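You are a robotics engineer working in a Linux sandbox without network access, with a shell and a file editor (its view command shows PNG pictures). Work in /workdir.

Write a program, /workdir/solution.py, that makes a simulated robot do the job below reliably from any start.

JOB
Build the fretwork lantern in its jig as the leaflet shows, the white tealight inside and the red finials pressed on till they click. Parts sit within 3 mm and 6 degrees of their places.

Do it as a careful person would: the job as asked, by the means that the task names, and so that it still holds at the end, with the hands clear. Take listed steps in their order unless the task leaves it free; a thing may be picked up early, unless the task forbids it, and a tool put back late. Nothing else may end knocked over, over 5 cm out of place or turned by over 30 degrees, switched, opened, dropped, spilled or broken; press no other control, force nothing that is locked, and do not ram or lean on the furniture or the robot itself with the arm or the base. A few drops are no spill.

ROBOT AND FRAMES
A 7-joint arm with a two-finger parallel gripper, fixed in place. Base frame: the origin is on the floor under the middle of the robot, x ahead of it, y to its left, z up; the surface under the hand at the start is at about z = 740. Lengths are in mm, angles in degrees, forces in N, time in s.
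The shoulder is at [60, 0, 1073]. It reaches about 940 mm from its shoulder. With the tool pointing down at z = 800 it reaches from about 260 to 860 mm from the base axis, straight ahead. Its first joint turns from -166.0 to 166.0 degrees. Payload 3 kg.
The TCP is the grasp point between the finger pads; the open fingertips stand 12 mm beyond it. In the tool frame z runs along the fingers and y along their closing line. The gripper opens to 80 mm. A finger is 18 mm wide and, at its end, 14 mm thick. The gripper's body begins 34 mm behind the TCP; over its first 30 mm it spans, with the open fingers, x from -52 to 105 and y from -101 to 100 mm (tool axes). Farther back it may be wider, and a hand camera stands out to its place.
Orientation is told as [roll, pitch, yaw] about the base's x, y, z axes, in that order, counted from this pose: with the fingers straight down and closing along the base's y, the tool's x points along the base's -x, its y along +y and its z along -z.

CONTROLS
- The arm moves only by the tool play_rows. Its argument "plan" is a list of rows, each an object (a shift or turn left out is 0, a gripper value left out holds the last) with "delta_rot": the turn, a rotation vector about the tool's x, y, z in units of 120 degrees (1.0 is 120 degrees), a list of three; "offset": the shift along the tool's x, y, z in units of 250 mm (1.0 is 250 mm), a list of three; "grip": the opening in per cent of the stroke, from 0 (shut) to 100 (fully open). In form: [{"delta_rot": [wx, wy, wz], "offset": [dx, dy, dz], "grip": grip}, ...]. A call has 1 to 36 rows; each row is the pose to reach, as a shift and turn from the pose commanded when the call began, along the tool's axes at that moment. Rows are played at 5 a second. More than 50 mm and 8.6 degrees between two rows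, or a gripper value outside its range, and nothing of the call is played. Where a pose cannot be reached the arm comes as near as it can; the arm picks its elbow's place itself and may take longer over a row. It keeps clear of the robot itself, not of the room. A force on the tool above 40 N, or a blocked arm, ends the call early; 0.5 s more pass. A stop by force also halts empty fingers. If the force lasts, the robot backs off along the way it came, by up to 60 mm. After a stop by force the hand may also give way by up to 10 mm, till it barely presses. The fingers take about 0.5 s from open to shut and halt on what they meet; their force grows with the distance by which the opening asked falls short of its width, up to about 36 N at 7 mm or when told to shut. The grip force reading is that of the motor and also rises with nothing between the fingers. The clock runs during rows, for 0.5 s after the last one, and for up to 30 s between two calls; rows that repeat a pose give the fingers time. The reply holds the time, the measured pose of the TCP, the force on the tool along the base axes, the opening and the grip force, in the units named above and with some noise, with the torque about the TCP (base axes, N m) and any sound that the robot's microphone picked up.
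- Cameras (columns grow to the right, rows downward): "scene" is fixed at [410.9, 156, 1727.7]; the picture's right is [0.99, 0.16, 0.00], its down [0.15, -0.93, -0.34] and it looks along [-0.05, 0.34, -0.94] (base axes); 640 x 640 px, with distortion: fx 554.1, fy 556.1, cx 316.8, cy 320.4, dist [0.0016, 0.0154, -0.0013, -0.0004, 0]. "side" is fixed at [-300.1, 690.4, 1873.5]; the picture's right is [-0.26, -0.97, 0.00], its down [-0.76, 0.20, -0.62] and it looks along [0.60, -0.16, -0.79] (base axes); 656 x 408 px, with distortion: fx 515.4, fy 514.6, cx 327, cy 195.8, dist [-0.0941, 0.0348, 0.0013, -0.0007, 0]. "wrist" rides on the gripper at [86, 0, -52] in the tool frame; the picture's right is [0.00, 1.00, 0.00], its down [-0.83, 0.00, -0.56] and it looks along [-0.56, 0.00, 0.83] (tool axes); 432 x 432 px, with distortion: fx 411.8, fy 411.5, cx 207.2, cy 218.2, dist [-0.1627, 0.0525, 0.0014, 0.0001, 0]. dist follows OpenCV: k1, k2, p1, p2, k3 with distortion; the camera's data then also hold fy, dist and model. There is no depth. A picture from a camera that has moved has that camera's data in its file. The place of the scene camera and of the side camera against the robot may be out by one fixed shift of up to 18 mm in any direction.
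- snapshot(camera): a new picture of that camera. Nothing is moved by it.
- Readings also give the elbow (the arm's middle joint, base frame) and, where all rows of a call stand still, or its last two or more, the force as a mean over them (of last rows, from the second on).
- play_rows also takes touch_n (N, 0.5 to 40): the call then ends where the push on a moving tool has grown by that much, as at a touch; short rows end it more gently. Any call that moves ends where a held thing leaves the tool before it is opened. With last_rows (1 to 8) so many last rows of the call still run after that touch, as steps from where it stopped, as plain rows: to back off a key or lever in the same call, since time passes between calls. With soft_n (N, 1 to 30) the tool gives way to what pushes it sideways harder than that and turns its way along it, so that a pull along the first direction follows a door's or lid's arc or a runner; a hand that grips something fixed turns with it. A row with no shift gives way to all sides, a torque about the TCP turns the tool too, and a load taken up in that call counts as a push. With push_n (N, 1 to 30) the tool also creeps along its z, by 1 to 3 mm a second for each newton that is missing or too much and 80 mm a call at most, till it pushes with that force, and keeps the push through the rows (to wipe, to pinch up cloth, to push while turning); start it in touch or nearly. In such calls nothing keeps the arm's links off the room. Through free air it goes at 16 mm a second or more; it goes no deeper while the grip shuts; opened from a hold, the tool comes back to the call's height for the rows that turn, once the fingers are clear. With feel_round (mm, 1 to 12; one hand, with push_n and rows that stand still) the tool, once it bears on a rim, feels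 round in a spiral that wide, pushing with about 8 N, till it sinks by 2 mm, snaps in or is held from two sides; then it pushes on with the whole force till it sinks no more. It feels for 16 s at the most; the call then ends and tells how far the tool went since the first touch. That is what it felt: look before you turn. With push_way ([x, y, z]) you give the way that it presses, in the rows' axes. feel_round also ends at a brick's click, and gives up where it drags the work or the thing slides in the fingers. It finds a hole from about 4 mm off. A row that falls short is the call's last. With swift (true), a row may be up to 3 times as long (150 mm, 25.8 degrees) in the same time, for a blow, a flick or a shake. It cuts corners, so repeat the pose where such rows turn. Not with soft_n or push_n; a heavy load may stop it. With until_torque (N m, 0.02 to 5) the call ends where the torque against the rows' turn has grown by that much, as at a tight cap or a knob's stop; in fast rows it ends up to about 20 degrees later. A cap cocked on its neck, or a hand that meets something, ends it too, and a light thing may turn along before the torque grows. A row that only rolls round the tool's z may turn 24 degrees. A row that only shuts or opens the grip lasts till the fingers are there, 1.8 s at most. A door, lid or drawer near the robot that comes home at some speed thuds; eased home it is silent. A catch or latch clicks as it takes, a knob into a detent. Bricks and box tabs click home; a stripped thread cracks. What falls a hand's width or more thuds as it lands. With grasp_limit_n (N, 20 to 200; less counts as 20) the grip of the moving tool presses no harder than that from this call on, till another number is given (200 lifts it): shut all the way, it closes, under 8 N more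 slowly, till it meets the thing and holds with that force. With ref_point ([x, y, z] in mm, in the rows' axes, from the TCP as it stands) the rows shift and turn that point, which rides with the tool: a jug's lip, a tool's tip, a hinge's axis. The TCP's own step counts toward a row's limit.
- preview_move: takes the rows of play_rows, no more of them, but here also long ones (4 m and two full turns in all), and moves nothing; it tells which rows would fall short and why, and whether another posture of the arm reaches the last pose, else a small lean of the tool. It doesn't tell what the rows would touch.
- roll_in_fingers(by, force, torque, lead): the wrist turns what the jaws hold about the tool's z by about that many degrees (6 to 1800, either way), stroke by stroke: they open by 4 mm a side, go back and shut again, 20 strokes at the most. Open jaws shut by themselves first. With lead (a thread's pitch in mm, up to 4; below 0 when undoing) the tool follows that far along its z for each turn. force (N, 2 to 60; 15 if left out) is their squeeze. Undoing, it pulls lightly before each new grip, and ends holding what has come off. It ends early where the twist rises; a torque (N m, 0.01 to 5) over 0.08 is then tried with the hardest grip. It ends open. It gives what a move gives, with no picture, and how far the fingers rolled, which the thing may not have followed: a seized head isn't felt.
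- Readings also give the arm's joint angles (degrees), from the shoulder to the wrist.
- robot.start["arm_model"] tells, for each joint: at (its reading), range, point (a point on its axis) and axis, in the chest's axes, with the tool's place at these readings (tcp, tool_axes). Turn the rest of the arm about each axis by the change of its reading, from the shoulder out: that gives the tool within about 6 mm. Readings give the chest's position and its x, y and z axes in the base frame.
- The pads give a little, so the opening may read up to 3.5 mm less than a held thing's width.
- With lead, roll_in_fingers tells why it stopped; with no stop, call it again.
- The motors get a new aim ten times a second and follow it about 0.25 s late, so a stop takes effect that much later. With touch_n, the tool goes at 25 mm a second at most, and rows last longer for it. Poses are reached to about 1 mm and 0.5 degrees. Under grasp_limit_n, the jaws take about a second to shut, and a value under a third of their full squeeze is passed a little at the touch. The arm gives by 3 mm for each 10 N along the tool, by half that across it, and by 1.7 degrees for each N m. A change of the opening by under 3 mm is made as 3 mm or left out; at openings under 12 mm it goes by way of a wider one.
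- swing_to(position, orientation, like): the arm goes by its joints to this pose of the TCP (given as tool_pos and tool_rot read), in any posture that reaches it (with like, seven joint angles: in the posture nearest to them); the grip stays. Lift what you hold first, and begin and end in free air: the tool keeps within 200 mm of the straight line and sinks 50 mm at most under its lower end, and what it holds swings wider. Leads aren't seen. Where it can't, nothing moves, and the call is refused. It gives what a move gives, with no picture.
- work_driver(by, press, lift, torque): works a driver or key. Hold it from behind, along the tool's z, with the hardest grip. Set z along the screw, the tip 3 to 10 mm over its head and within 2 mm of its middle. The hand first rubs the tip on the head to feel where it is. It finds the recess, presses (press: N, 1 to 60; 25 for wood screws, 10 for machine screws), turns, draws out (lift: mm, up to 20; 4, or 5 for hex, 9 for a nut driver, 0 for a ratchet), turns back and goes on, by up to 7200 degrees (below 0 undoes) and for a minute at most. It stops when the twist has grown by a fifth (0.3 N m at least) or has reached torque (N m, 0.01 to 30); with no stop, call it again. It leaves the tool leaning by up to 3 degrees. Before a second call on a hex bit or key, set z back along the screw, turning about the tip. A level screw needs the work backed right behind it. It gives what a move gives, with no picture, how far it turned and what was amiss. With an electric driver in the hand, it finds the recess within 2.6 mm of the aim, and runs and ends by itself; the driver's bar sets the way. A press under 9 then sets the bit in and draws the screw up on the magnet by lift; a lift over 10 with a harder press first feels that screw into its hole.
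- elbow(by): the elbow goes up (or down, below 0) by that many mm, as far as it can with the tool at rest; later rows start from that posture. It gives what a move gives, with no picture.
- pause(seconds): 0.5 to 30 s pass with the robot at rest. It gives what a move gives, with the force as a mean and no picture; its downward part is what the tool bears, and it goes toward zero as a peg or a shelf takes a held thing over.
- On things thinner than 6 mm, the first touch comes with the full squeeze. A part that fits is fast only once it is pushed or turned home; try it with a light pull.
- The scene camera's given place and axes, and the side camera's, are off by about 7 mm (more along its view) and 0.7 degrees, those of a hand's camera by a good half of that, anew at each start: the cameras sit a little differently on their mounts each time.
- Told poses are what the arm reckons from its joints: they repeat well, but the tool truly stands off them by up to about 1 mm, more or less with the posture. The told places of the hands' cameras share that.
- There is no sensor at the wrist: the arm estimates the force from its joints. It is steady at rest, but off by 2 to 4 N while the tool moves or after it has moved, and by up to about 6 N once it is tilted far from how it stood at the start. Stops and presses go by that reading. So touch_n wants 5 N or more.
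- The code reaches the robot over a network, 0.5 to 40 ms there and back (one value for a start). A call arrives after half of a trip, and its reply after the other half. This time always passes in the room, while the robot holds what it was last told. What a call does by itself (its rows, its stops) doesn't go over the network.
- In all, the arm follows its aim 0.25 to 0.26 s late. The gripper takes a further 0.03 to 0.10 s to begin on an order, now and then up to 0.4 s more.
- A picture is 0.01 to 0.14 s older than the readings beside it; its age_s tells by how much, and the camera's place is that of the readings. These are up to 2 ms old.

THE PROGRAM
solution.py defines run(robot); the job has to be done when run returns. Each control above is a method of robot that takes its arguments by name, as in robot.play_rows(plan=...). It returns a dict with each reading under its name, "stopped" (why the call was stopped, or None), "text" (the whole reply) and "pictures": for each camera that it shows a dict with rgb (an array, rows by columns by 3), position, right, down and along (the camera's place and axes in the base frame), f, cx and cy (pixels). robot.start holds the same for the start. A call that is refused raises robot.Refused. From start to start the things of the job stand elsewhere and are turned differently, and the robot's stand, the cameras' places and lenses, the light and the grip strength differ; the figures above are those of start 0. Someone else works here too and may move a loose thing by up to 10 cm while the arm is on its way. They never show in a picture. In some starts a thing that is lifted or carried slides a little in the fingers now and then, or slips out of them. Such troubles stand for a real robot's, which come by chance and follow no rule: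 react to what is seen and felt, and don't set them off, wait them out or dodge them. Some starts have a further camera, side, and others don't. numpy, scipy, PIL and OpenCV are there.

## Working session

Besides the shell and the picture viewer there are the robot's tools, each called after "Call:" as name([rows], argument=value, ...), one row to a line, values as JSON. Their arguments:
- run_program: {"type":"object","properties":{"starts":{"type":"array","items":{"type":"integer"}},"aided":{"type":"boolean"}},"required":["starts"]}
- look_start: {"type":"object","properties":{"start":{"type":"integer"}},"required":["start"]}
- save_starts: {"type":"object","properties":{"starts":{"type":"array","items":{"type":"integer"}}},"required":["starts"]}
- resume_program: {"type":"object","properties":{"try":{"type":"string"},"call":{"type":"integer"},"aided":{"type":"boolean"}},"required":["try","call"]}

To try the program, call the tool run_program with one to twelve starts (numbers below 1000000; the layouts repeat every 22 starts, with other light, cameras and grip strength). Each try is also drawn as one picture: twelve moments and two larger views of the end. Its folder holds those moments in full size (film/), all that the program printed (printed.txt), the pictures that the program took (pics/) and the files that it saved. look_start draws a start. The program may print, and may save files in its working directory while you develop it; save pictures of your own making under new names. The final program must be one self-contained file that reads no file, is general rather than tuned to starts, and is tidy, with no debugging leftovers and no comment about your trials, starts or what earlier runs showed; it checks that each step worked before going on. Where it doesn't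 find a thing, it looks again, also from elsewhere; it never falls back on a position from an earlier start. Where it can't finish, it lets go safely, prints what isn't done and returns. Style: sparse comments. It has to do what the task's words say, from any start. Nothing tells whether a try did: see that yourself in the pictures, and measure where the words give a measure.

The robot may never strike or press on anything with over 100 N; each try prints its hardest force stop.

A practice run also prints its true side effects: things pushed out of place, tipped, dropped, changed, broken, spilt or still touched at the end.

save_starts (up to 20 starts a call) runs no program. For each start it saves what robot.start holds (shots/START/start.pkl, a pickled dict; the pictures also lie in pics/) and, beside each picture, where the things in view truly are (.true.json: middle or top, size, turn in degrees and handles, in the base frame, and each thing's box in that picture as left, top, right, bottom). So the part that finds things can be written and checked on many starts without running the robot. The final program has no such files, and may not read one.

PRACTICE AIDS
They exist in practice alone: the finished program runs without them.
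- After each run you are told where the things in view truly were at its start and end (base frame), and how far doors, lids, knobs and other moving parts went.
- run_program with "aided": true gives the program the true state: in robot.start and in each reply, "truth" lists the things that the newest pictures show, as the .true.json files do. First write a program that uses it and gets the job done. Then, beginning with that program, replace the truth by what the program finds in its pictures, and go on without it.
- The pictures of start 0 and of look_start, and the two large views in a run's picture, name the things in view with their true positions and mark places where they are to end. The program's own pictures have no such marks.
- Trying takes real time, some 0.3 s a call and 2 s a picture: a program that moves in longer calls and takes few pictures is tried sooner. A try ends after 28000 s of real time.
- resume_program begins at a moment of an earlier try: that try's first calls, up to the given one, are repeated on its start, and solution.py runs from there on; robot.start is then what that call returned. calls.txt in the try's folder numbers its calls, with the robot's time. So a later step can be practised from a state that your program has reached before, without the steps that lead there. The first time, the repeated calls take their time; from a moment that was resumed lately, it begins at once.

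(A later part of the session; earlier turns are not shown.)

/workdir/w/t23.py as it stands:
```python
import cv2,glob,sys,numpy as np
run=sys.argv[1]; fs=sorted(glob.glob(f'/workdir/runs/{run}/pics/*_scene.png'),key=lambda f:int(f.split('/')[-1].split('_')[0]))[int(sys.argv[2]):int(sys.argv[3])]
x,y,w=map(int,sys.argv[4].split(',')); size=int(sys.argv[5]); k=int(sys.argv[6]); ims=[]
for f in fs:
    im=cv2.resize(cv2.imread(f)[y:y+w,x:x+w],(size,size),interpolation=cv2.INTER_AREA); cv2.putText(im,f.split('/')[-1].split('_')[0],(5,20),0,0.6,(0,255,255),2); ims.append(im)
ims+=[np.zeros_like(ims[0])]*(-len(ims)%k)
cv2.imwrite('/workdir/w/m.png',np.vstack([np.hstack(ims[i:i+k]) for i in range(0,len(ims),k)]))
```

```bash
cd /workdir; for s in 162 163 164 165 167 169 170 171 172 173 174 175; do echo -n "$s: "; python3 w/t24.py 058_start$s | tr '\n' ' '; echo; cat runs/058_start$s/printed.txt; done; ls runs/058_start163; head -5 runs/058_start163/calls.txt; cat w/t24.py
```

```text
162: 58 58 [(5, 4), (70, 58), (104, 86), (199, 169), (299, 261), (324, 285), (435, 390)] 
163: 78 78 [(4, 4), (68, 57), (97, 81), (136, 113), (164, 137), (259, 224), (359, 318), (380, 338), (406, 363), (432, 388), (539, 490)] 
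164: 57 57 [(6, 5), (70, 58), (100, 83), (202, 172), (305, 267), (334, 294), (430, 385)] 
165: 63 63 [(4, 4), (68, 57), (87, 72), (119, 99), (161, 135), (253, 218), (349, 308), (375, 333)] 
167: 54 54 [(6, 5), (69, 58), (98, 82), (231, 199), (327, 288), (354, 314)] 
169: 72 72 [(4, 4), (67, 57), (97, 82), (141, 119), (182, 155), (276, 242), (379, 340), (404, 364)] 
170: 61 61 [(4, 4), (69, 58), (97, 81), (221, 189), (322, 282), (347, 306), (477, 429), (499, 450)] 
171: 66 66 [(4, 4), (67, 57), (96, 81), (236, 204), (296, 259), (322, 283), (417, 373), (441, 396)] 
172: 54 54 [(4, 4), (67, 57), (98, 83), (203, 175), (307, 271), (338, 300)] 
173: 58 58 [(4, 4), (64, 54), (93, 78), (239, 206), (340, 299), (365, 323), (414, 370)] 
174: 56 56 [(4, 4), (74, 62), (109, 91), (212, 182), (307, 270), (334, 295)] 
175: 55 55 [(6, 5), (75, 63), (96, 80), (123, 103), (221, 190), (314, 276), (340, 301)] 
calls.txt
film
film.png
pics
printed.txt
solution.py
1 1.0 s play_rows
2 2.6 s swing_to
3 3.5 s play_rows
4 3.5 s snapshot
5 9.8 s play_rows
import glob,re,sys
d=f'/workdir/runs/{sys.argv[1]}'
S=[int(l.split()[0]) for l in open(d+'/calls.txt') if 'snapshot' in l]
P=sorted((int(f.split('/')[-1].split('_')[0]),'scene' in f) for f in glob.glob(d+'/pics/*.png')); P=[p for p in P if p[0]]
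print(len(S),len(P),[(p[0],s) for p,s in zip(P,S) if p[1]][:16])
```

```bash
cd /workdir && grep -v -E "^[0-9]+ [0-9.]+ s (play_rows|swing_to|snapshot)$" runs/058_start163/calls.txt | head; cat w/t15.py; python3 w/t15.py 058 "[(163,96),(163,97),(163,135),(163,136),(163,163),(163,164),(163,405),(163,406),(163,431),(163,432),(163,538),(163,539)]" 2>&1 | tail -3; ls runs/058_start163/pics | grep png | sort -n | tr '\n' ' '
```

```text
import cv2,glob,numpy as np,sys
def row(run,n):
    fs=sorted(glob.glob(f'/workdir/runs/{run}/pics/*.png')); k=[i for i,f in enumerate(fs) if f.endswith(f'{n:03d}_scene.png')][0]
    prev=[f for f in fs[:k] if 'scene' in f][-1]; ims=[]
    for f in (prev,fs[k-2],fs[k-1],fs[k],fs[k+1]):
        im=cv2.imread(f)
        if 'scene' in f: im=im[60:520,80:540]
        im=cv2.resize(im,(260,260),interpolation=cv2.INTER_AREA); cv2.putText(im,run[9:]+':'+f.split('/')[-1][:3],(5,20),0,0.6,(0,255,255),2); ims.append(im)
    return np.hstack(ims)
cv2.imwrite('/workdir/w/m.png',np.vstack([row(f'{sys.argv[1]}_start{s}',n) for s,n in eval(sys.argv[2])]))
    fs=sorted(glob.glob(f'/workdir/runs/{run}/pics/*.png')); k=[i for i,f in enumerate(fs) if f.endswith(f'{n:03d}_scene.png')][0]
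                                                               ~~~~~~~~~~~~~~~~~~~~~~~~~~~~~~~~~~~~~~~~~~~~~~~~~~~~~~~~~~~~~~~~^^^
IndexError: list index out of range
000_scene.png 000_side.png 000_wrist.png 004_scene.png 009_wrist.png 014_wrist.png 019_wrist.png 023_wrist.png 028_wrist.png 033_wrist.png 038_wrist.png 043_wrist.png 049_wrist.png 054_wrist.png 057_wrist.png 061_wrist.png 064_wrist.png 068_scene.png 074_wrist.png 084_wrist.png 092_wrist.png 097_scene.png 102_wrist.png 123_wrist.png 136_scene.png 139_wrist.png 143_wrist.png 146_wrist.png 150_wrist.png 153_wrist.png 156_wrist.png 160_wrist.png 164_scene.png 168_wrist.png 186_wrist.png 191_wrist.png 210_wrist.png 215_wrist.png 233_wrist.png 238_wrist.png 256_wrist.png 259_scene.png 263_wrist.png 280_wrist.png 286_wrist.png 304_wrist.png 309_wrist.png 329_wrist.png 335_wrist.png 356_wrist.png 359_scene.png 364_wrist.png 380_scene.png 384_wrist.png 387_wrist.png 390_wrist.png 393_wrist.png 397_wrist.png 400_wrist.png 403_wrist.png 406_scene.png 411_wrist.png 429_wrist.png 432_scene.png 437_wrist.png 447_wrist.png 461_wrist.png 465_wrist.png 483_wrist.png 490_wrist.png 505_wrist.png 509_wrist.png 525_wrist.png 539_scene.png 544_wrist.png 552_wrist.png 565_wrist.png 570_wrist.png 584_wrist.png 596_wrist.png 612_wrist.png 
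```

```bash
cd /workdir && python3 w/t15.py 058 "[(163,136),(163,380),(163,539),(165,87),(169,141),(175,96)]"
```

```text
(no output)
```

View /workdir/w/m.png

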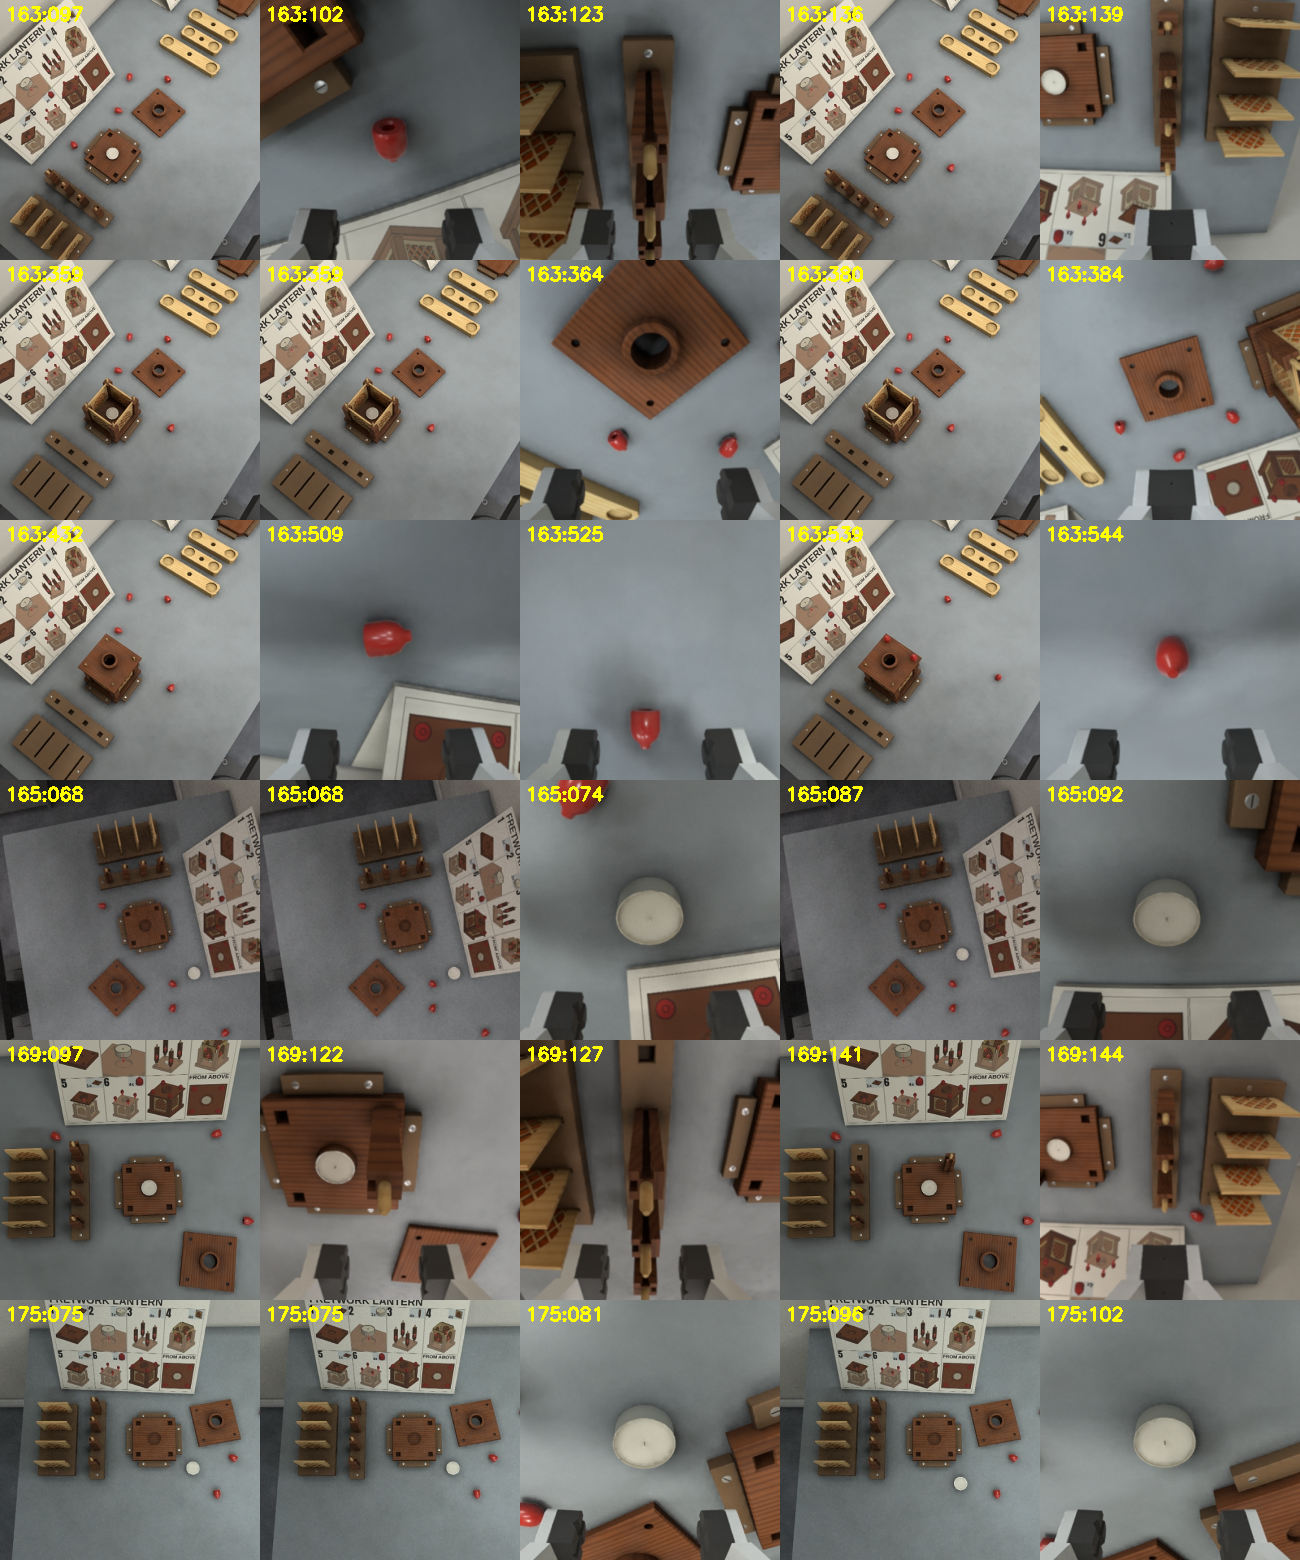

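Call:
run_program(starts=[176,177,178,179,180,181,182,183,184,185,186,187])

```text
start 176: the program ran to its end; ended at 687 s after 457 calls; force stops 0; side effects: none; picture: runs/059_start176/film.png
truly, at the start (base frame, mm): white tealight middle [694.0, 299.0, 748.0], turned 72.0 degrees; lantern roof middle [386.0, 349.0, 755.0], turned -155.0 degrees; grooved post middle [298.0, 595.0, 815.0], turned -45.0 degrees; fretwork panel middle [213.0, 680.0, 794.0], turned -45.0 degrees; grooved post middle [337.0, 634.0, 815.0], turned 45.0 degrees; fretwork panel middle [252.0, 719.0, 794.0], turned -45.0 degrees; grooved post middle [377.0, 674.0, 815.0], turned 45.0 degrees; fretwork panel middle [292.0, 759.0, 794.0], turned -45.0 degrees; grooved post middle [416.0, 713.0, 815.0], turned -45.0 degrees; fretwork panel middle [332.0, 798.0, 794.0], turned -45.0 degrees; red finial middle [506.0, 663.0, 750.0], turned -91.0 degrees; red finial middle [727.0, 419.0, 750.0], turned -39.0 degrees; red finial middle [694.0, 491.0, 750.0], turned 142.0 degrees; red finial middle [746.0, 456.0, 750.0], turned 116.0 degrees
truly, at the end (base frame, mm): white tealight middle [477.0, 534.0, 763.0], turned 87.0 degrees; lantern roof middle [477.0, 534.0, 877.0], turned -135.0 degrees; grooved post middle [409.0, 533.0, 815.0], turned -45.0 degrees; fretwork panel middle [443.0, 568.0, 812.0], turned -135.0 degrees; grooved post middle [476.0, 602.0, 814.0], turned -135.0 degrees; fretwork panel middle [443.0, 500.0, 812.0], turned -44.0 degrees; grooved post middle [477.0, 466.0, 814.0], turned 46.0 degrees; fretwork panel middle [510.0, 567.0, 812.0], turned -45.0 degrees; grooved post middle [545.0, 534.0, 815.0], turned 135.0 degrees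; fretwork panel middle [511.0, 500.0, 812.0], turned 45.0 degrees; red finial middle [477.0, 466.0, 885.0], turned 1.0 degrees; red finial middle [476.0, 602.0, 885.0], turned -159.0 degrees; red finial middle [544.0, 534.0, 885.0], turned -25.0 degrees; red finial middle [409.0, 533.0, 885.0], turned -164.0 degrees

start 177: the program ran to its end; ended at 618 s after 434 calls; force stops 0; side effects: none; picture: runs/059_start177/film.png
truly, at the start (base frame, mm): white tealight middle [808.0, -306.0, 748.0], turned 159.0 degrees; lantern roof middle [690.0, -169.0, 755.0], turned -110.0 degrees; grooved post middle [581.0, 210.0, 815.0], turned -90.0 degrees; fretwork panel middle [581.0, 330.0, 794.0], turned -90.0 degrees; grooved post middle [637.0, 210.0, 815.0], turned 0.0 degrees; fretwork panel middle [637.0, 330.0, 794.0], turned -90.0 degrees; grooved post middle [693.0, 210.0, 815.0], turned 0.0 degrees; fretwork panel middle [693.0, 330.0, 794.0], turned -90.0 degrees; grooved post middle [749.0, 210.0, 815.0], turned -90.0 degrees; fretwork panel middle [749.0, 330.0, 794.0], turned -90.0 degrees; red finial middle [524.0, 137.0, 750.0], turned -105.0 degrees; red finial middle [475.0, 81.0, 750.0], turned 159.0 degrees; red finial middle [442.0, -27.0, 750.0], turned 1.0 degrees; red finial middle [527.0, -159.0, 750.0], turned 42.0 degrees
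truly, at the end (base frame, mm): white tealight middle [665.0, 40.0, 763.0], turned -177.0 degrees; lantern roof middle [665.0, 41.0, 877.0], turned -90.0 degrees; grooved post middle [617.0, 88.0, 814.0], turned -90.0 degrees; fretwork panel middle [666.0, 89.0, 812.0], turned -180.0 degrees; grooved post middle [713.0, 89.0, 814.0], turned 180.0 degrees; fretwork panel middle [617.0, 40.0, 812.0], turned -90.0 degrees; grooved post middle [617.0, -8.0, 814.0], turned 0.0 degrees; fretwork panel middle [714.0, 40.0, 812.0], turned -90.0 degrees; grooved post middle [714.0, -8.0, 814.0], turned 90.0 degrees; fretwork panel middle [666.0, -7.0, 812.0], turned -180.0 degrees; red finial middle [617.0, 88.0, 885.0], turned 102.0 degrees; red finial middle [617.0, -8.0, 885.0], turned -136.0 degrees; red finial middle [714.0, -8.0, 885.0], turned -87.0 degrees; red finial middle [713.0, 89.0, 885.0], turned 91.0 degrees

start 178: the program ran to its end; ended at 3380 s after 2081 calls; force stops 0; side effects: none; picture: runs/059_start178/film.png
truly, at the start (base frame, mm): white tealight middle [711.0, -270.0, 748.0], turned 115.0 degrees; lantern roof middle [517.0, -303.0, 755.0], turned 109.0 degrees; grooved post middle [581.0, 60.0, 815.0], turned -90.0 degrees; fretwork panel middle [581.0, 180.0, 794.0], turned -90.0 degrees; grooved post middle [637.0, 60.0, 815.0], turned 0.0 degrees; fretwork panel middle [637.0, 180.0, 794.0], turned -90.0 degrees; grooved post middle [693.0, 60.0, 815.0], turned 0.0 degrees; fretwork panel middle [693.0, 180.0, 794.0], turned -90.0 degrees; grooved post middle [749.0, 60.0, 815.0], turned -90.0 degrees; fretwork panel middle [749.0, 180.0, 794.0], turned -90.0 degrees; red finial middle [558.0, -35.0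, 750.0], turned -146.0 degrees; red finial middle [760.0, -366.0, 750.0], turned 37.0 degrees; red finial middle [569.0, -442.0, 750.0], turned 141.0 degrees; red finial middle [744.0, -429.0, 750.0], turned -165.0 degrees; lantern base middle [665.0, -110.0, 751.0], turned -90.0 degrees
truly, at the end (base frame, mm): white tealight middle [665.0, -109.0, 763.0], turned 137.0 degrees; lantern roof middle [517.0, -303.0, 755.0], turned 109.0 degrees; grooved post middle [712.0, -62.0, 814.0], turned 180.0 degrees; fretwork panel middle [581.0, 180.0, 794.0], turned -90.0 degrees; grooved post middle [616.0, -157.0, 814.0], turned 0.0 degrees; fretwork panel middle [693.0, 180.0, 794.0], turned -90.0 degrees; grooved post middle [713.0, -158.0, 814.0], turned 90.0 degrees; fretwork panel middle [637.0, 181.0, 794.0], turned -90.0 degrees; grooved post middle [810.0, -57.0, 754.0], turned 10.0 degrees; fretwork panel middle [804.0, -34.0, 742.0], turned 180.0 degrees; red finial middle [494.0, -29.0, 750.0], turned -37.0 degrees; red finial middle [760.0, -366.0, 750.0], turned 37.0 degrees; red finial middle [569.0, -442.0, 750.0], turned 141.0 degrees; red finial middle [744.0, -429.0, 750.0], turned -165.0 degrees
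Stopped: no post can be taken. Not built in: post, panel, panel, panel, panel, roof, finial, finial, finial, finial.

start 179: the program ran to its end; ended at 1335 s after 749 calls; force stops 0; side effects: none; picture: runs/059_start179/film.png
truly, at the start (base frame, mm): white tealight middle [867.0, -153.0, 748.0], turned -66.0 degrees; lantern roof middle [678.0, -155.0, 755.0], turned -176.0 degrees; grooved post middle [581.0, 260.0, 815.0], turned -90.0 degrees; fretwork panel middle [581.0, 380.0, 794.0], turned -90.0 degrees; grooved post middle [637.0, 260.0, 815.0], turned 0.0 degrees; fretwork panel middle [637.0, 380.0, 794.0], turned -90.0 degrees; grooved post middle [693.0, 260.0, 815.0], turned 0.0 degrees; fretwork panel middle [693.0, 380.0, 794.0], turned -90.0 degrees; grooved post middle [749.0, 260.0, 815.0], turned -90.0 degrees; fretwork panel middle [749.0, 380.0, 794.0], turned -90.0 degrees; red finial middle [787.0, -227.0, 750.0], turned 71.0 degrees; red finial middle [522.0, 11.0, 750.0], turned -43.0 degrees; red finial middle [837.0, -256.0, 750.0], turned -172.0 degrees; red finial middle [645.0, -11.0, 750.0], turned -148.0 degrees; lantern base middle [665.0, 90.0, 751.0], turned -90.0 degrees
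truly, at the end (base frame, mm): white tealight middle [665.0, 91.0, 763.0], turned -55.0 degrees; lantern roof middle [678.0, -155.0, 755.0], turned -176.0 degrees; grooved post middle [617.0, 139.0, 814.0], turned -90.0 degrees; fretwork panel middle [669.0, 158.0, 801.0], turned -177.0 degrees; grooved post middle [713.0, 139.0, 814.0], turned 179.0 degrees; fretwork panel middle [617.0, 90.0, 812.0], turned -90.0 degrees; grooved post middle [617.0, 43.0, 814.0], turned 1.0 degrees; fretwork panel middle [713.0, 91.0, 812.0], turned -90.0 degrees; grooved post middle [713.0, 43.0, 814.0], turned 90.0 degrees; fretwork panel middle [665.0, 42.0, 812.0], turned -180.0 degrees; red finial middle [787.0, -227.0, 750.0], turned 71.0 degrees; red finial middle [522.0, 11.0, 750.0], turned -43.0 degrees; red finial middle [837.0, -256.0, 750.0], turned -172.0 degrees; red finial middle [525.0, -70.0, 750.0], turned -41.0 degrees
Stopped: no panel can be taken. Not built in: panel, roof, finial, finial, finial, finial.

start 180: the program ran to its end; ended at 1828 s after 933 calls; force stops 0; side effects: none; picture: runs/059_start180/film.png
truly, at the start (base frame, mm): white tealight middle [769.0, 214.0, 748.0], turned -75.0 degrees; lantern roof middle [495.0, 238.0, 755.0], turned 104.0 degrees; grooved post middle [368.0, 524.0, 815.0], turned -45.0 degrees; fretwork panel middle [284.0, 609.0, 794.0], turned -45.0 degrees; grooved post middle [408.0, 564.0, 815.0], turned 45.0 degrees; fretwork panel middle [323.0, 648.0, 794.0], turned -45.0 degrees; grooved post middle [448.0, 603.0, 815.0], turned 45.0 degrees; fretwork panel middle [363.0, 688.0, 794.0], turned -45.0 degrees; grooved post middle [487.0, 643.0, 815.0], turned -45.0 degrees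; fretwork panel middle [402.0, 728.0, 794.0], turned -45.0 degrees; red finial middle [671.0, 306.0, 750.0], turned -50.0 degrees; red finial middle [536.0, 619.0, 750.0], turned -150.0 degrees; red finial middle [713.0, 434.0, 750.0], turned -147.0 degrees; red finial middle [844.0, 280.0, 750.0], turned -110.0 degrees; lantern base middle [548.0, 463.0, 751.0], turned -45.0 degrees; leaflet middle [665.0, 690.0, 873.0], turned -44.0 degrees
truly, at the end (base frame, mm): white tealight middle [548.0, 463.0, 763.0], turned -36.0 degrees; lantern roof middle [548.0, 463.0, 877.0], turned 135.0 degrees; grooved post middle [480.0, 463.0, 814.0], turned -45.0 degrees; fretwork panel middle [514.0, 498.0, 812.0], turned -135.0 degrees; grooved post middle [548.0, 531.0, 814.0], turned -135.0 degrees; fretwork panel middle [514.0, 429.0, 812.0], turned -45.0 degrees; grooved post middle [548.0, 395.0, 814.0], turned 45.0 degrees; fretwork panel middle [582.0, 497.0, 812.0], turned -45.0 degrees; grooved post middle [616.0, 463.0, 814.0], turned 135.0 degrees; fretwork panel middle [583.0, 429.0, 812.0], turned -135.0 degrees; red finial middle [616.0, 463.0, 885.0], turned -36.0 degrees; red finial middle [474.0, 675.0, 750.0], turned 132.0 degrees; red finial middle [548.0, 531.0, 885.0], turned 163.0 degrees; red finial middle [548.0, 395.0, 885.0], turned -62.0 degrees
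Stopped: no finial can be taken. Not built in: finial.

start 181: the program ran to its end; ended at 741 s after 502 calls; force stops 1, the hardest at 40 N; side effects: none; picture: runs/059_start181/film.png
truly, at the start (base frame, mm): white tealight middle [699.0, -334.0, 748.0], turned -98.0 degrees; lantern roof middle [512.0, 23.0, 755.0], turned 29.0 degrees; grooved post middle [631.0, 160.0, 815.0], turned -90.0 degrees; fretwork panel middle [631.0, 280.0, 794.0], turned -90.0 degrees; grooved post middle [687.0, 160.0, 815.0], turned 0.0 degrees; fretwork panel middle [687.0, 280.0, 794.0], turned -90.0 degrees; grooved post middle [743.0, 160.0, 815.0], turned 0.0 degrees; fretwork panel middle [743.0, 280.0, 794.0], turned -90.0 degrees; grooved post middle [799.0, 160.0, 815.0], turned -90.0 degrees; fretwork panel middle [799.0, 280.0, 794.0], turned -90.0 degrees; red finial middle [804.0, -240.0, 750.0], turned 24.0 degrees; red finial middle [822.0, 103.0, 750.0], turned 177.0 degrees; red finial middle [690.0, -110.0, 750.0], turned -10.0 degrees; red finial middle [889.0, -278.0, 750.0], turned -57.0 degrees; lantern base middle [715.0, -10.0, 751.0], turned -90.0 degrees
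truly, at the end (base frame, mm): white tealight middle [715.0, -10.0, 763.0], turned -73.0 degrees; lantern roof middle [715.0, -9.0, 877.0], turned 0.0 degrees; grooved post middle [667.0, 38.0, 815.0], turned -90.0 degrees; fretwork panel middle [716.0, 38.0, 812.0], turned 180.0 degrees; grooved post middle [763.0, 38.0, 814.0], turned -180.0 degrees; fretwork panel middle [667.0, -10.0, 812.0], turned -90.0 degrees; grooved post middle [667.0, -58.0, 814.0], turned 0.0 degrees; fretwork panel middle [764.0, -10.0, 812.0], turned -90.0 degrees; grooved post middle [763.0, -58.0, 815.0], turned 90.0 degrees; fretwork panel middle [715.0, -58.0, 812.0], turned -180.0 degrees; red finial middle [667.0, 38.0, 885.0], turned 104.0 degrees; red finial middle [667.0, -58.0, 885.0], turned -27.0 degrees; red finial middle [763.0, -58.0, 885.0], turned -73.0 degrees; red finial middle [763.0, 38.0, 885.0], turned 87.0 degrees

start 182: the program ran to its end; ended at 730 s after 493 calls; force stops 0; side effects: none; picture: runs/059_start182/film.png
truly, at the start (base frame, mm): white tealight middle [888.0, -290.0, 748.0], turned -87.0 degrees; lantern roof middle [535.0, -259.0, 755.0], turned -57.0 degrees; grooved post middle [581.0, 210.0, 815.0], turned -90.0 degrees; fretwork panel middle [581.0, 330.0, 794.0], turned -90.0 degrees; grooved post middle [637.0, 210.0, 815.0], turned 0.0 degrees; fretwork panel middle [637.0, 330.0, 794.0], turned -90.0 degrees; grooved post middle [693.0, 210.0, 815.0], turned 0.0 degrees; fretwork panel middle [693.0, 330.0, 794.0], turned -90.0 degrees; grooved post middle [749.0, 210.0, 815.0], turned -90.0 degrees; fretwork panel middle [749.0, 330.0, 794.0], turned -90.0 degrees; red finial middle [763.0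, -104.0, 750.0], turned -139.0 degrees; red finial middle [658.0, -95.0, 750.0], turned -161.0 degrees; red finial middle [721.0, -276.0, 750.0], turned 145.0 degrees; red finial middle [606.0, -75.0, 750.0], turned 91.0 degrees; lantern base middle [665.0, 40.0, 751.0], turned -90.0 degrees
truly, at the end (base frame, mm): white tealight middle [665.0, 40.0, 763.0], turned -66.0 degrees; lantern roof middle [665.0, 40.0, 877.0], turned 0.0 degrees; grooved post middle [617.0, 88.0, 815.0], turned -90.0 degrees; fretwork panel middle [666.0, 88.0, 812.0], turned 180.0 degrees; grooved post middle [713.0, 88.0, 814.0], turned 179.0 degrees; fretwork panel middle [617.0, 39.0, 812.0], turned -90.0 degrees; grooved post middle [617.0, -8.0, 814.0], turned 1.0 degrees; fretwork panel middle [713.0, 40.0, 812.0], turned -90.0 degrees; grooved post middle [713.0, -8.0, 815.0], turned 91.0 degrees; fretwork panel middle [666.0, -8.0, 812.0], turned -179.0 degrees; red finial middle [617.0, -8.0, 885.0], turned -75.0 degrees; red finial middle [617.0, 88.0, 885.0], turned 104.0 degrees; red finial middle [713.0, -8.0, 885.0], turned -92.0 degrees; red finial middle [713.0, 88.0, 885.0], turned 151.0 degrees

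start 183: the program ran to its end; ended at 650 s after 454 calls; force stops 0; side effects: none; picture: runs/059_start183/film.png
truly, at the start (base frame, mm): white tealight middle [702.0, -378.0, 748.0], turned 68.0 degrees; lantern roof middle [430.0, -162.0, 755.0], turned 3.0 degrees; grooved post middle [581.0, 110.0, 815.0], turned -90.0 degrees; fretwork panel middle [581.0, 230.0, 794.0], turned -90.0 degrees; grooved post middle [637.0, 110.0, 815.0], turned 0.0 degrees; fretwork panel middle [637.0, 230.0, 794.0], turned -90.0 degrees; grooved post middle [693.0, 110.0, 815.0], turned 0.0 degrees; fretwork panel middle [693.0, 230.0, 794.0], turned -90.0 degrees; grooved post middle [749.0, 110.0, 815.0], turned -90.0 degrees; fretwork panel middle [749.0, 230.0, 794.0], turned -90.0 degrees; red finial middle [655.0, -224.0, 750.0], turned 65.0 degrees; red finial middle [790.0, 52.0, 750.0], turned 34.0 degrees; red finial middle [539.0, -426.0, 750.0], turned 59.0 degrees; red finial middle [773.0, -141.0, 750.0], turned -12.0 degrees
truly, at the end (base frame, mm): white tealight middle [666.0, -60.0, 763.0], turned 100.0 degrees; lantern roof middle [665.0, -60.0, 877.0], turned 0.0 degrees; grooved post middle [617.0, -12.0, 814.0], turned -90.0 degrees; fretwork panel middle [665.0, -12.0, 812.0], turned 180.0 degrees; grooved post middle [713.0, -12.0, 814.0], turned -180.0 degrees; fretwork panel middle [617.0, -60.0, 812.0], turned -90.0 degrees; grooved post middle [617.0, -108.0, 814.0], turned 1.0 degrees; fretwork panel middle [713.0, -60.0, 812.0], turned -90.0 degrees; grooved post middle [714.0, -108.0, 814.0], turned 90.0 degrees; fretwork panel middle [666.0, -108.0, 812.0], turned -180.0 degrees; red finial middle [617.0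, -12.0, 885.0], turned 87.0 degrees; red finial middle [617.0, -108.0, 885.0], turned -118.0 degrees; red finial middle [713.0, -12.0, 885.0], turned 104.0 degrees; red finial middle [714.0, -108.0, 885.0], turned -107.0 degrees

start 184: the program ran to its end; ended at 662 s after 462 calls; force stops 0; side effects: none; picture: runs/059_start184/film.png
truly, at the start (base frame, mm): white tealight middle [901.0, -231.0, 748.0], turned 4.0 degrees; lantern roof middle [621.0, -167.0, 755.0], turned -87.0 degrees; grooved post middle [581.0, 210.0, 815.0], turned -90.0 degrees; fretwork panel middle [581.0, 330.0, 794.0], turned -90.0 degrees; grooved post middle [637.0, 210.0, 815.0], turned 0.0 degrees; fretwork panel middle [637.0, 330.0, 794.0], turned -90.0 degrees; grooved post middle [693.0, 210.0, 815.0], turned 0.0 degrees; fretwork panel middle [693.0, 330.0, 794.0], turned -90.0 degrees; grooved post middle [749.0, 210.0, 815.0], turned -90.0 degrees; fretwork panel middle [749.0, 330.0, 794.0], turned -90.0 degrees; red finial middle [752.0, -181.0, 750.0], turned -21.0 degrees; red finial middle [501.0, 48.0, 750.0], turned -91.0 degrees; red finial middle [752.0, -287.0, 750.0], turned 175.0 degrees; red finial middle [525.0, -24.0, 750.0], turned 127.0 degrees; lantern base middle [665.0, 40.0, 751.0], turned -90.0 degrees
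truly, at the end (base frame, mm): white tealight middle [666.0, 40.0, 763.0], turned -170.0 degrees; lantern roof middle [665.0, 40.0, 877.0], turned -90.0 degrees; grooved post middle [617.0, 88.0, 815.0], turned -90.0 degrees; fretwork panel middle [666.0, 89.0, 812.0], turned -180.0 degrees; grooved post middle [713.0, 88.0, 814.0], turned 179.0 degrees; fretwork panel middle [617.0, 40.0, 812.0], turned -90.0 degrees; grooved post middle [617.0, -8.0, 814.0], turned 0.0 degrees; fretwork panel middle [713.0, 40.0, 812.0], turned -90.0 degrees; grooved post middle [713.0, -8.0, 815.0], turned 90.0 degrees; fretwork panel middle [666.0, -8.0, 812.0], turned -180.0 degrees; red finial middle [617.0, 88.0, 885.0], turned 136.0 degrees; red finial middle [713.0, 88.0, 885.0], turned 86.0 degrees; red finial middle [617.0, -8.0, 885.0], turned -93.0 degrees; red finial middle [713.0, -8.0, 885.0], turned -74.0 degrees

start 185: the program ran to its end; ended at 756 s after 514 calls; force stops 0; side effects: none; picture: runs/059_start185/film.png
truly, at the start (base frame, mm): white tealight middle [628.0, -410.0, 748.0], turned 151.0 degrees; lantern roof middle [636.0, -275.0, 755.0], turned -7.0 degrees; grooved post middle [581.0, 110.0, 815.0], turned -90.0 degrees; fretwork panel middle [581.0, 230.0, 794.0], turned -90.0 degrees; grooved post middle [637.0, 110.0, 815.0], turned 0.0 degrees; fretwork panel middle [637.0, 230.0, 794.0], turned -90.0 degrees; grooved post middle [693.0, 110.0, 815.0], turned 0.0 degrees; fretwork panel middle [693.0, 230.0, 794.0], turned -90.0 degrees; grooved post middle [749.0, 110.0, 815.0], turned -90.0 degrees; fretwork panel middle [749.0, 230.0, 794.0], turned -90.0 degrees; red finial middle [794.0, -320.0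, 750.0], turned 107.0 degrees; red finial middle [790.0, -14.0, 750.0], turned -8.0 degrees; red finial middle [746.0, -197.0, 750.0], turned -164.0 degrees; red finial middle [685.0, -396.0, 750.0], turned -16.0 degrees
truly, at the end (base frame, mm): white tealight middle [665.0, -60.0, 763.0], turned -171.0 degrees; lantern roof middle [665.0, -60.0, 877.0], turned 0.0 degrees; grooved post middle [618.0, -12.0, 815.0], turned -90.0 degrees; fretwork panel middle [666.0, -12.0, 812.0], turned 180.0 degrees; grooved post middle [714.0, -12.0, 814.0], turned -180.0 degrees; fretwork panel middle [617.0, -60.0, 812.0], turned -90.0 degrees; grooved post middle [617.0, -108.0, 814.0], turned 0.0 degrees; fretwork panel middle [713.0, -60.0, 812.0], turned -90.0 degrees; grooved post middle [714.0, -108.0, 815.0], turned 91.0 degrees; fretwork panel middle [666.0, -109.0, 812.0], turned -180.0 degrees; red finial middle [714.0, -12.0, 885.0], turned 127.0 degrees; red finial middle [617.0, -108.0, 885.0], turned -155.0 degrees; red finial middle [714.0, -108.0, 885.0], turned -72.0 degrees; red finial middle [618.0, -12.0, 885.0], turned 149.0 degrees

start 186: the program ran to its end; ended at 670 s after 457 calls; force stops 0; side effects: none; picture: runs/059_start186/film.png
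truly, at the start (base frame, mm): white tealight middle [782.0, -217.0, 748.0], turned 121.0 degrees; lantern roof middle [438.0, -166.0, 755.0], turned 178.0 degrees; grooved post middle [581.0, 110.0, 815.0], turned -90.0 degrees; fretwork panel middle [581.0, 230.0, 794.0], turned -90.0 degrees; grooved post middle [637.0, 110.0, 815.0], turned 0.0 degrees; fretwork panel middle [637.0, 230.0, 794.0], turned -90.0 degrees; grooved post middle [693.0, 110.0, 815.0], turned 0.0 degrees; fretwork panel middle [693.0, 230.0, 794.0], turned -90.0 degrees; grooved post middle [749.0, 110.0, 815.0], turned -90.0 degrees; fretwork panel middle [749.0, 230.0, 794.0], turned -90.0 degrees; red finial middle [604.0, -175.0, 750.0], turned 29.0 degrees; red finial middle [764.0, 44.0, 750.0], turned 178.0 degrees; red finial middle [563.0, -375.0, 750.0], turned 77.0 degrees; red finial middle [551.0, -211.0, 750.0], turned 137.0 degrees
truly, at the end (base frame, mm): white tealight middle [664.0, -60.0, 763.0], turned 139.0 degrees; lantern roof middle [664.0, -60.0, 877.0], turned 180.0 degrees; grooved post middle [617.0, -12.0, 814.0], turned -90.0 degrees; fretwork panel middle [665.0, -13.0, 812.0], turned 180.0 degrees; grooved post middle [713.0, -12.0, 814.0], turned 180.0 degrees; fretwork panel middle [617.0, -60.0, 812.0], turned -90.0 degrees; grooved post middle [617.0, -108.0, 814.0], turned 0.0 degrees; fretwork panel middle [713.0, -60.0, 812.0], turned -90.0 degrees; grooved post middle [713.0, -108.0, 814.0], turned 90.0 degrees; fretwork panel middle [665.0, -108.0, 812.0], turned 180.0 degrees; red finial middle [713.0, -108.0, 885.0], turned -106.0 degrees; red finial middle [713.0, -12.0, 885.0], turned 120.0 degrees; red finial middle [617.0, -108.0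, 885.0], turned -90.0 degrees; red finial middle [617.0, -12.0, 885.0], turned 121.0 degrees

start 187: the program ran to its end; ended at 600 s after 420 calls; force stops 0; side effects: none; picture: runs/059_start187/film.png
truly, at the start (base frame, mm): white tealight middle [786.0, -40.0, 748.0], turned 177.0 degrees; lantern roof middle [535.0, -36.0, 755.0], turned 123.0 degrees; grooved post middle [581.0, 310.0, 815.0], turned -90.0 degrees; fretwork panel middle [581.0, 430.0, 794.0], turned -90.0 degrees; grooved post middle [637.0, 310.0, 815.0], turned 0.0 degrees; fretwork panel middle [637.0, 430.0, 794.0], turned -90.0 degrees; grooved post middle [693.0, 310.0, 815.0], turned 0.0 degrees; fretwork panel middle [693.0, 430.0, 794.0], turned -90.0 degrees; grooved post middle [749.0, 310.0, 815.0], turned -90.0 degrees; fretwork panel middle [749.0, 430.0, 794.0], turned -90.0 degrees; red finial middle [539.0, 236.0, 750.0], turned 150.0 degrees; red finial middle [698.0, -131.0, 750.0], turned 62.0 degrees; red finial middle [838.0, -239.0, 750.0], turned -148.0 degrees; red finial middle [714.0, -61.0, 750.0], turned -40.0 degrees; lantern base middle [665.0, 140.0, 751.0], turned -90.0 degrees
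truly, at the end (base frame, mm): white tealight middle [665.0, 141.0, 763.0], turned -153.0 degrees; lantern roof middle [665.0, 140.0, 877.0], turned 180.0 degrees; grooved post middle [617.0, 189.0, 815.0], turned -90.0 degrees; fretwork panel middle [666.0, 189.0, 812.0], turned 180.0 degrees; grooved post middle [713.0, 189.0, 814.0], turned 180.0 degrees; fretwork panel middle [616.0, 141.0, 812.0], turned -90.0 degrees; grooved post middle [617.0, 93.0, 814.0], turned 0.0 degrees; fretwork panel middle [713.0, 141.0, 812.0], turned -90.0 degrees; grooved post middle [713.0, 93.0, 814.0], turned 90.0 degrees; fretwork panel middle [665.0, 92.0, 812.0], turned 0.0 degrees; red finial middle [617.0, 93.0, 885.0], turned -75.0 degrees; red finial middle [713.0, 189.0, 885.0], turned 96.0 degrees; red finial middle [617.0, 189.0, 885.0], turned 95.0 degrees; red finial middle [713.0, 93.0, 885.0], turned -71.0 degrees
```

```bash
cd /workdir; for s in 178 179 180 181; do echo -n "$s: "; python3 w/t24.py 059_start$s | tr '\n' ' '; echo; done; ls runs/059_start179/pics | grep png | sort -n | tr '\n' ' ' | sed 's/_wrist.png//g; s/_scene.png/S/g' | cut -c1-600; echo;  ls runs/059_start178/pics | grep png | sort -n | tr '\n' ' ' | sed 's/_wrist.png//g; s/_scene.png/S/g'; echo; ls runs/059_start180/pics | grep png | sort -n | tr '\n' ' ' | sed 's/_wrist.png//g; s/_scene.png/S/g'| cut -c1-600; python3 w/t23.py 059_start178 3 27 100,100,400 250 6
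```

```text
178: 278 278 [(4, 4), (72, 60), (100, 83), (223, 191), (289, 252), (315, 276), (589, 538), (673, 620), (960, 901), (1042, 982), (1327, 1263), (1411, 1346), (1614, 1547), (1638, 1571), (1839, 1770), (1865, 1796)] 
179: 149 149 [(4, 4), (68, 57), (100, 84), (212, 182), (305, 268), (484, 438), (511, 464), (538, 490), (565, 516), (592, 542), (619, 568), (646, 594), (673, 620), (700, 646), (727, 672), (753, 698)] 
180: 185 185 [(5, 4), (71, 59), (102, 85), (224, 193), (331, 293), (355, 316), (391, 350), (414, 372), (538, 491), (623, 573), (661, 610), (686, 634), (712, 659), (738, 684), (763, 709), (788, 734)] 
181: 60 60 [(4, 4), (68, 57), (100, 84), (119, 100), (122, 103), (289, 253), (390, 348), (413, 370)] 
000S 000_side.png 000 004S 009 014 019 023 028 033 038 043 049 054 057 061 064 068S 074 086 096 100S 106 125 143 147 164 169 187 192 208 212S 217 235 240 261 266 286 291 305S 308 311 314 318 321 324 327 332 373 396 419 435 440 457 462 481 484S 487 490 493 496 499 502 506 511S 514 517 520 523 526 529 533 538S 541 544 547 550 553 556 559 565S 568 571 574 577 580 583 586 592S 595 598 601 604 607 610 613 619S 622 625 628 631 634 637 640 646S 649 652 655 658 661 664 667 673S 676 679 682 685 688 691 694 700S 703 706 709 712 715 718 721 727S 730 733 736 739 742 745 748 753S 756 759 762 765 768 771 77

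000S 000_side.png 000 004S 011 015 020 025 030 035 039 046 052 058 062 065 068 072S 078 086 095 100S 105 132 152 156 175 180 196 201 219 223S 227 289S 292 295 298 302 305 308 311 315S 319 336 341 359 364 381 385 406 428 448 468 472 490 494 518 522 541 546 563 567 586 589S 593 611 617 633 638 657 673S 676 679 682 685 688 691 694 699 726 750 771 790 794 816 821 841 846 872 876 891 895 912 917 936 940 957 960S 964 983 988 1007 1012 1028 1042S 1045 1048 1051 1054 1057 1060 1063 1067 1088 1125 1144 1164 1168 1189 1193 1212 1217 1238 1242 1257 1261 1281 1285 1305 1309 1324 1327S 1331 1349 1354 1373 1378 1395 1411S 1414 1417 1420 1423 1426 1429 1432 1436 1459 1481 1501 1520 1524 1543 1547 1567 1572 1595 1599 1614S 1617 1620 1623 1626 1629 1632 1635 1638S 1642 1659 1663 1680 1684 1701 1705 1726 1731 1750 1755 1774 1778 1795 1799 1817 1821 1836 1839S 1842 1845 1848 1851 1854 1857 1860 1865S 1868 1871 1874 1877 1880 1883 1886 1891S 1894 1897 1900 1903 1906 1909 1912 1917S 1920 1923 1926 1929 1932 1935 1938 1943S 1946 1949 1952 1955 1958 1961 1964 1969S 1972 1975 1978 1981 1984 1987 1990 1995S 1998 2001 2004 2007 2010 2013 2016 2021S 2024 2027 2030 2033 2036 2039 2042 2047S 2050 2053 2056 2059 2062 2065 2068 2073S 2076 2079 2082 2085 2088 2091 2094 2099S 2102 2105 2108 2111 2114 2117 2120 2125S 2128 2131 2134 2137 2140 2143 2146 
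000S 000_side.png 000 005S 010 015 020 024 030 036 041 047 052 057 061 064 067 071S 077 088 097 102S 107 125 131 153 172 176 199 204 221 224S 229 254 259 279 284 305 310 328 331S 335 352 355S 360 372 391S 394 397 400 403 407 410 414S 419 434 447 461 465 473 488 492 509 518 538S 541 544 547 550 553 556 559 564 582 592 606 623S 626 629 632 635 638 641 644 661S 664 667 670 673 676 679 682 686S 689 692 695 698 701 704 707 712S 715 718 721 724 727 730 733 738S 741 744 747 750 753 756 759 763S 766 769 772 775 778 781 784 788S 791 794 797 800 803 806 809 813S 816 819 822 825 828 831 834 838S 841 844 
```

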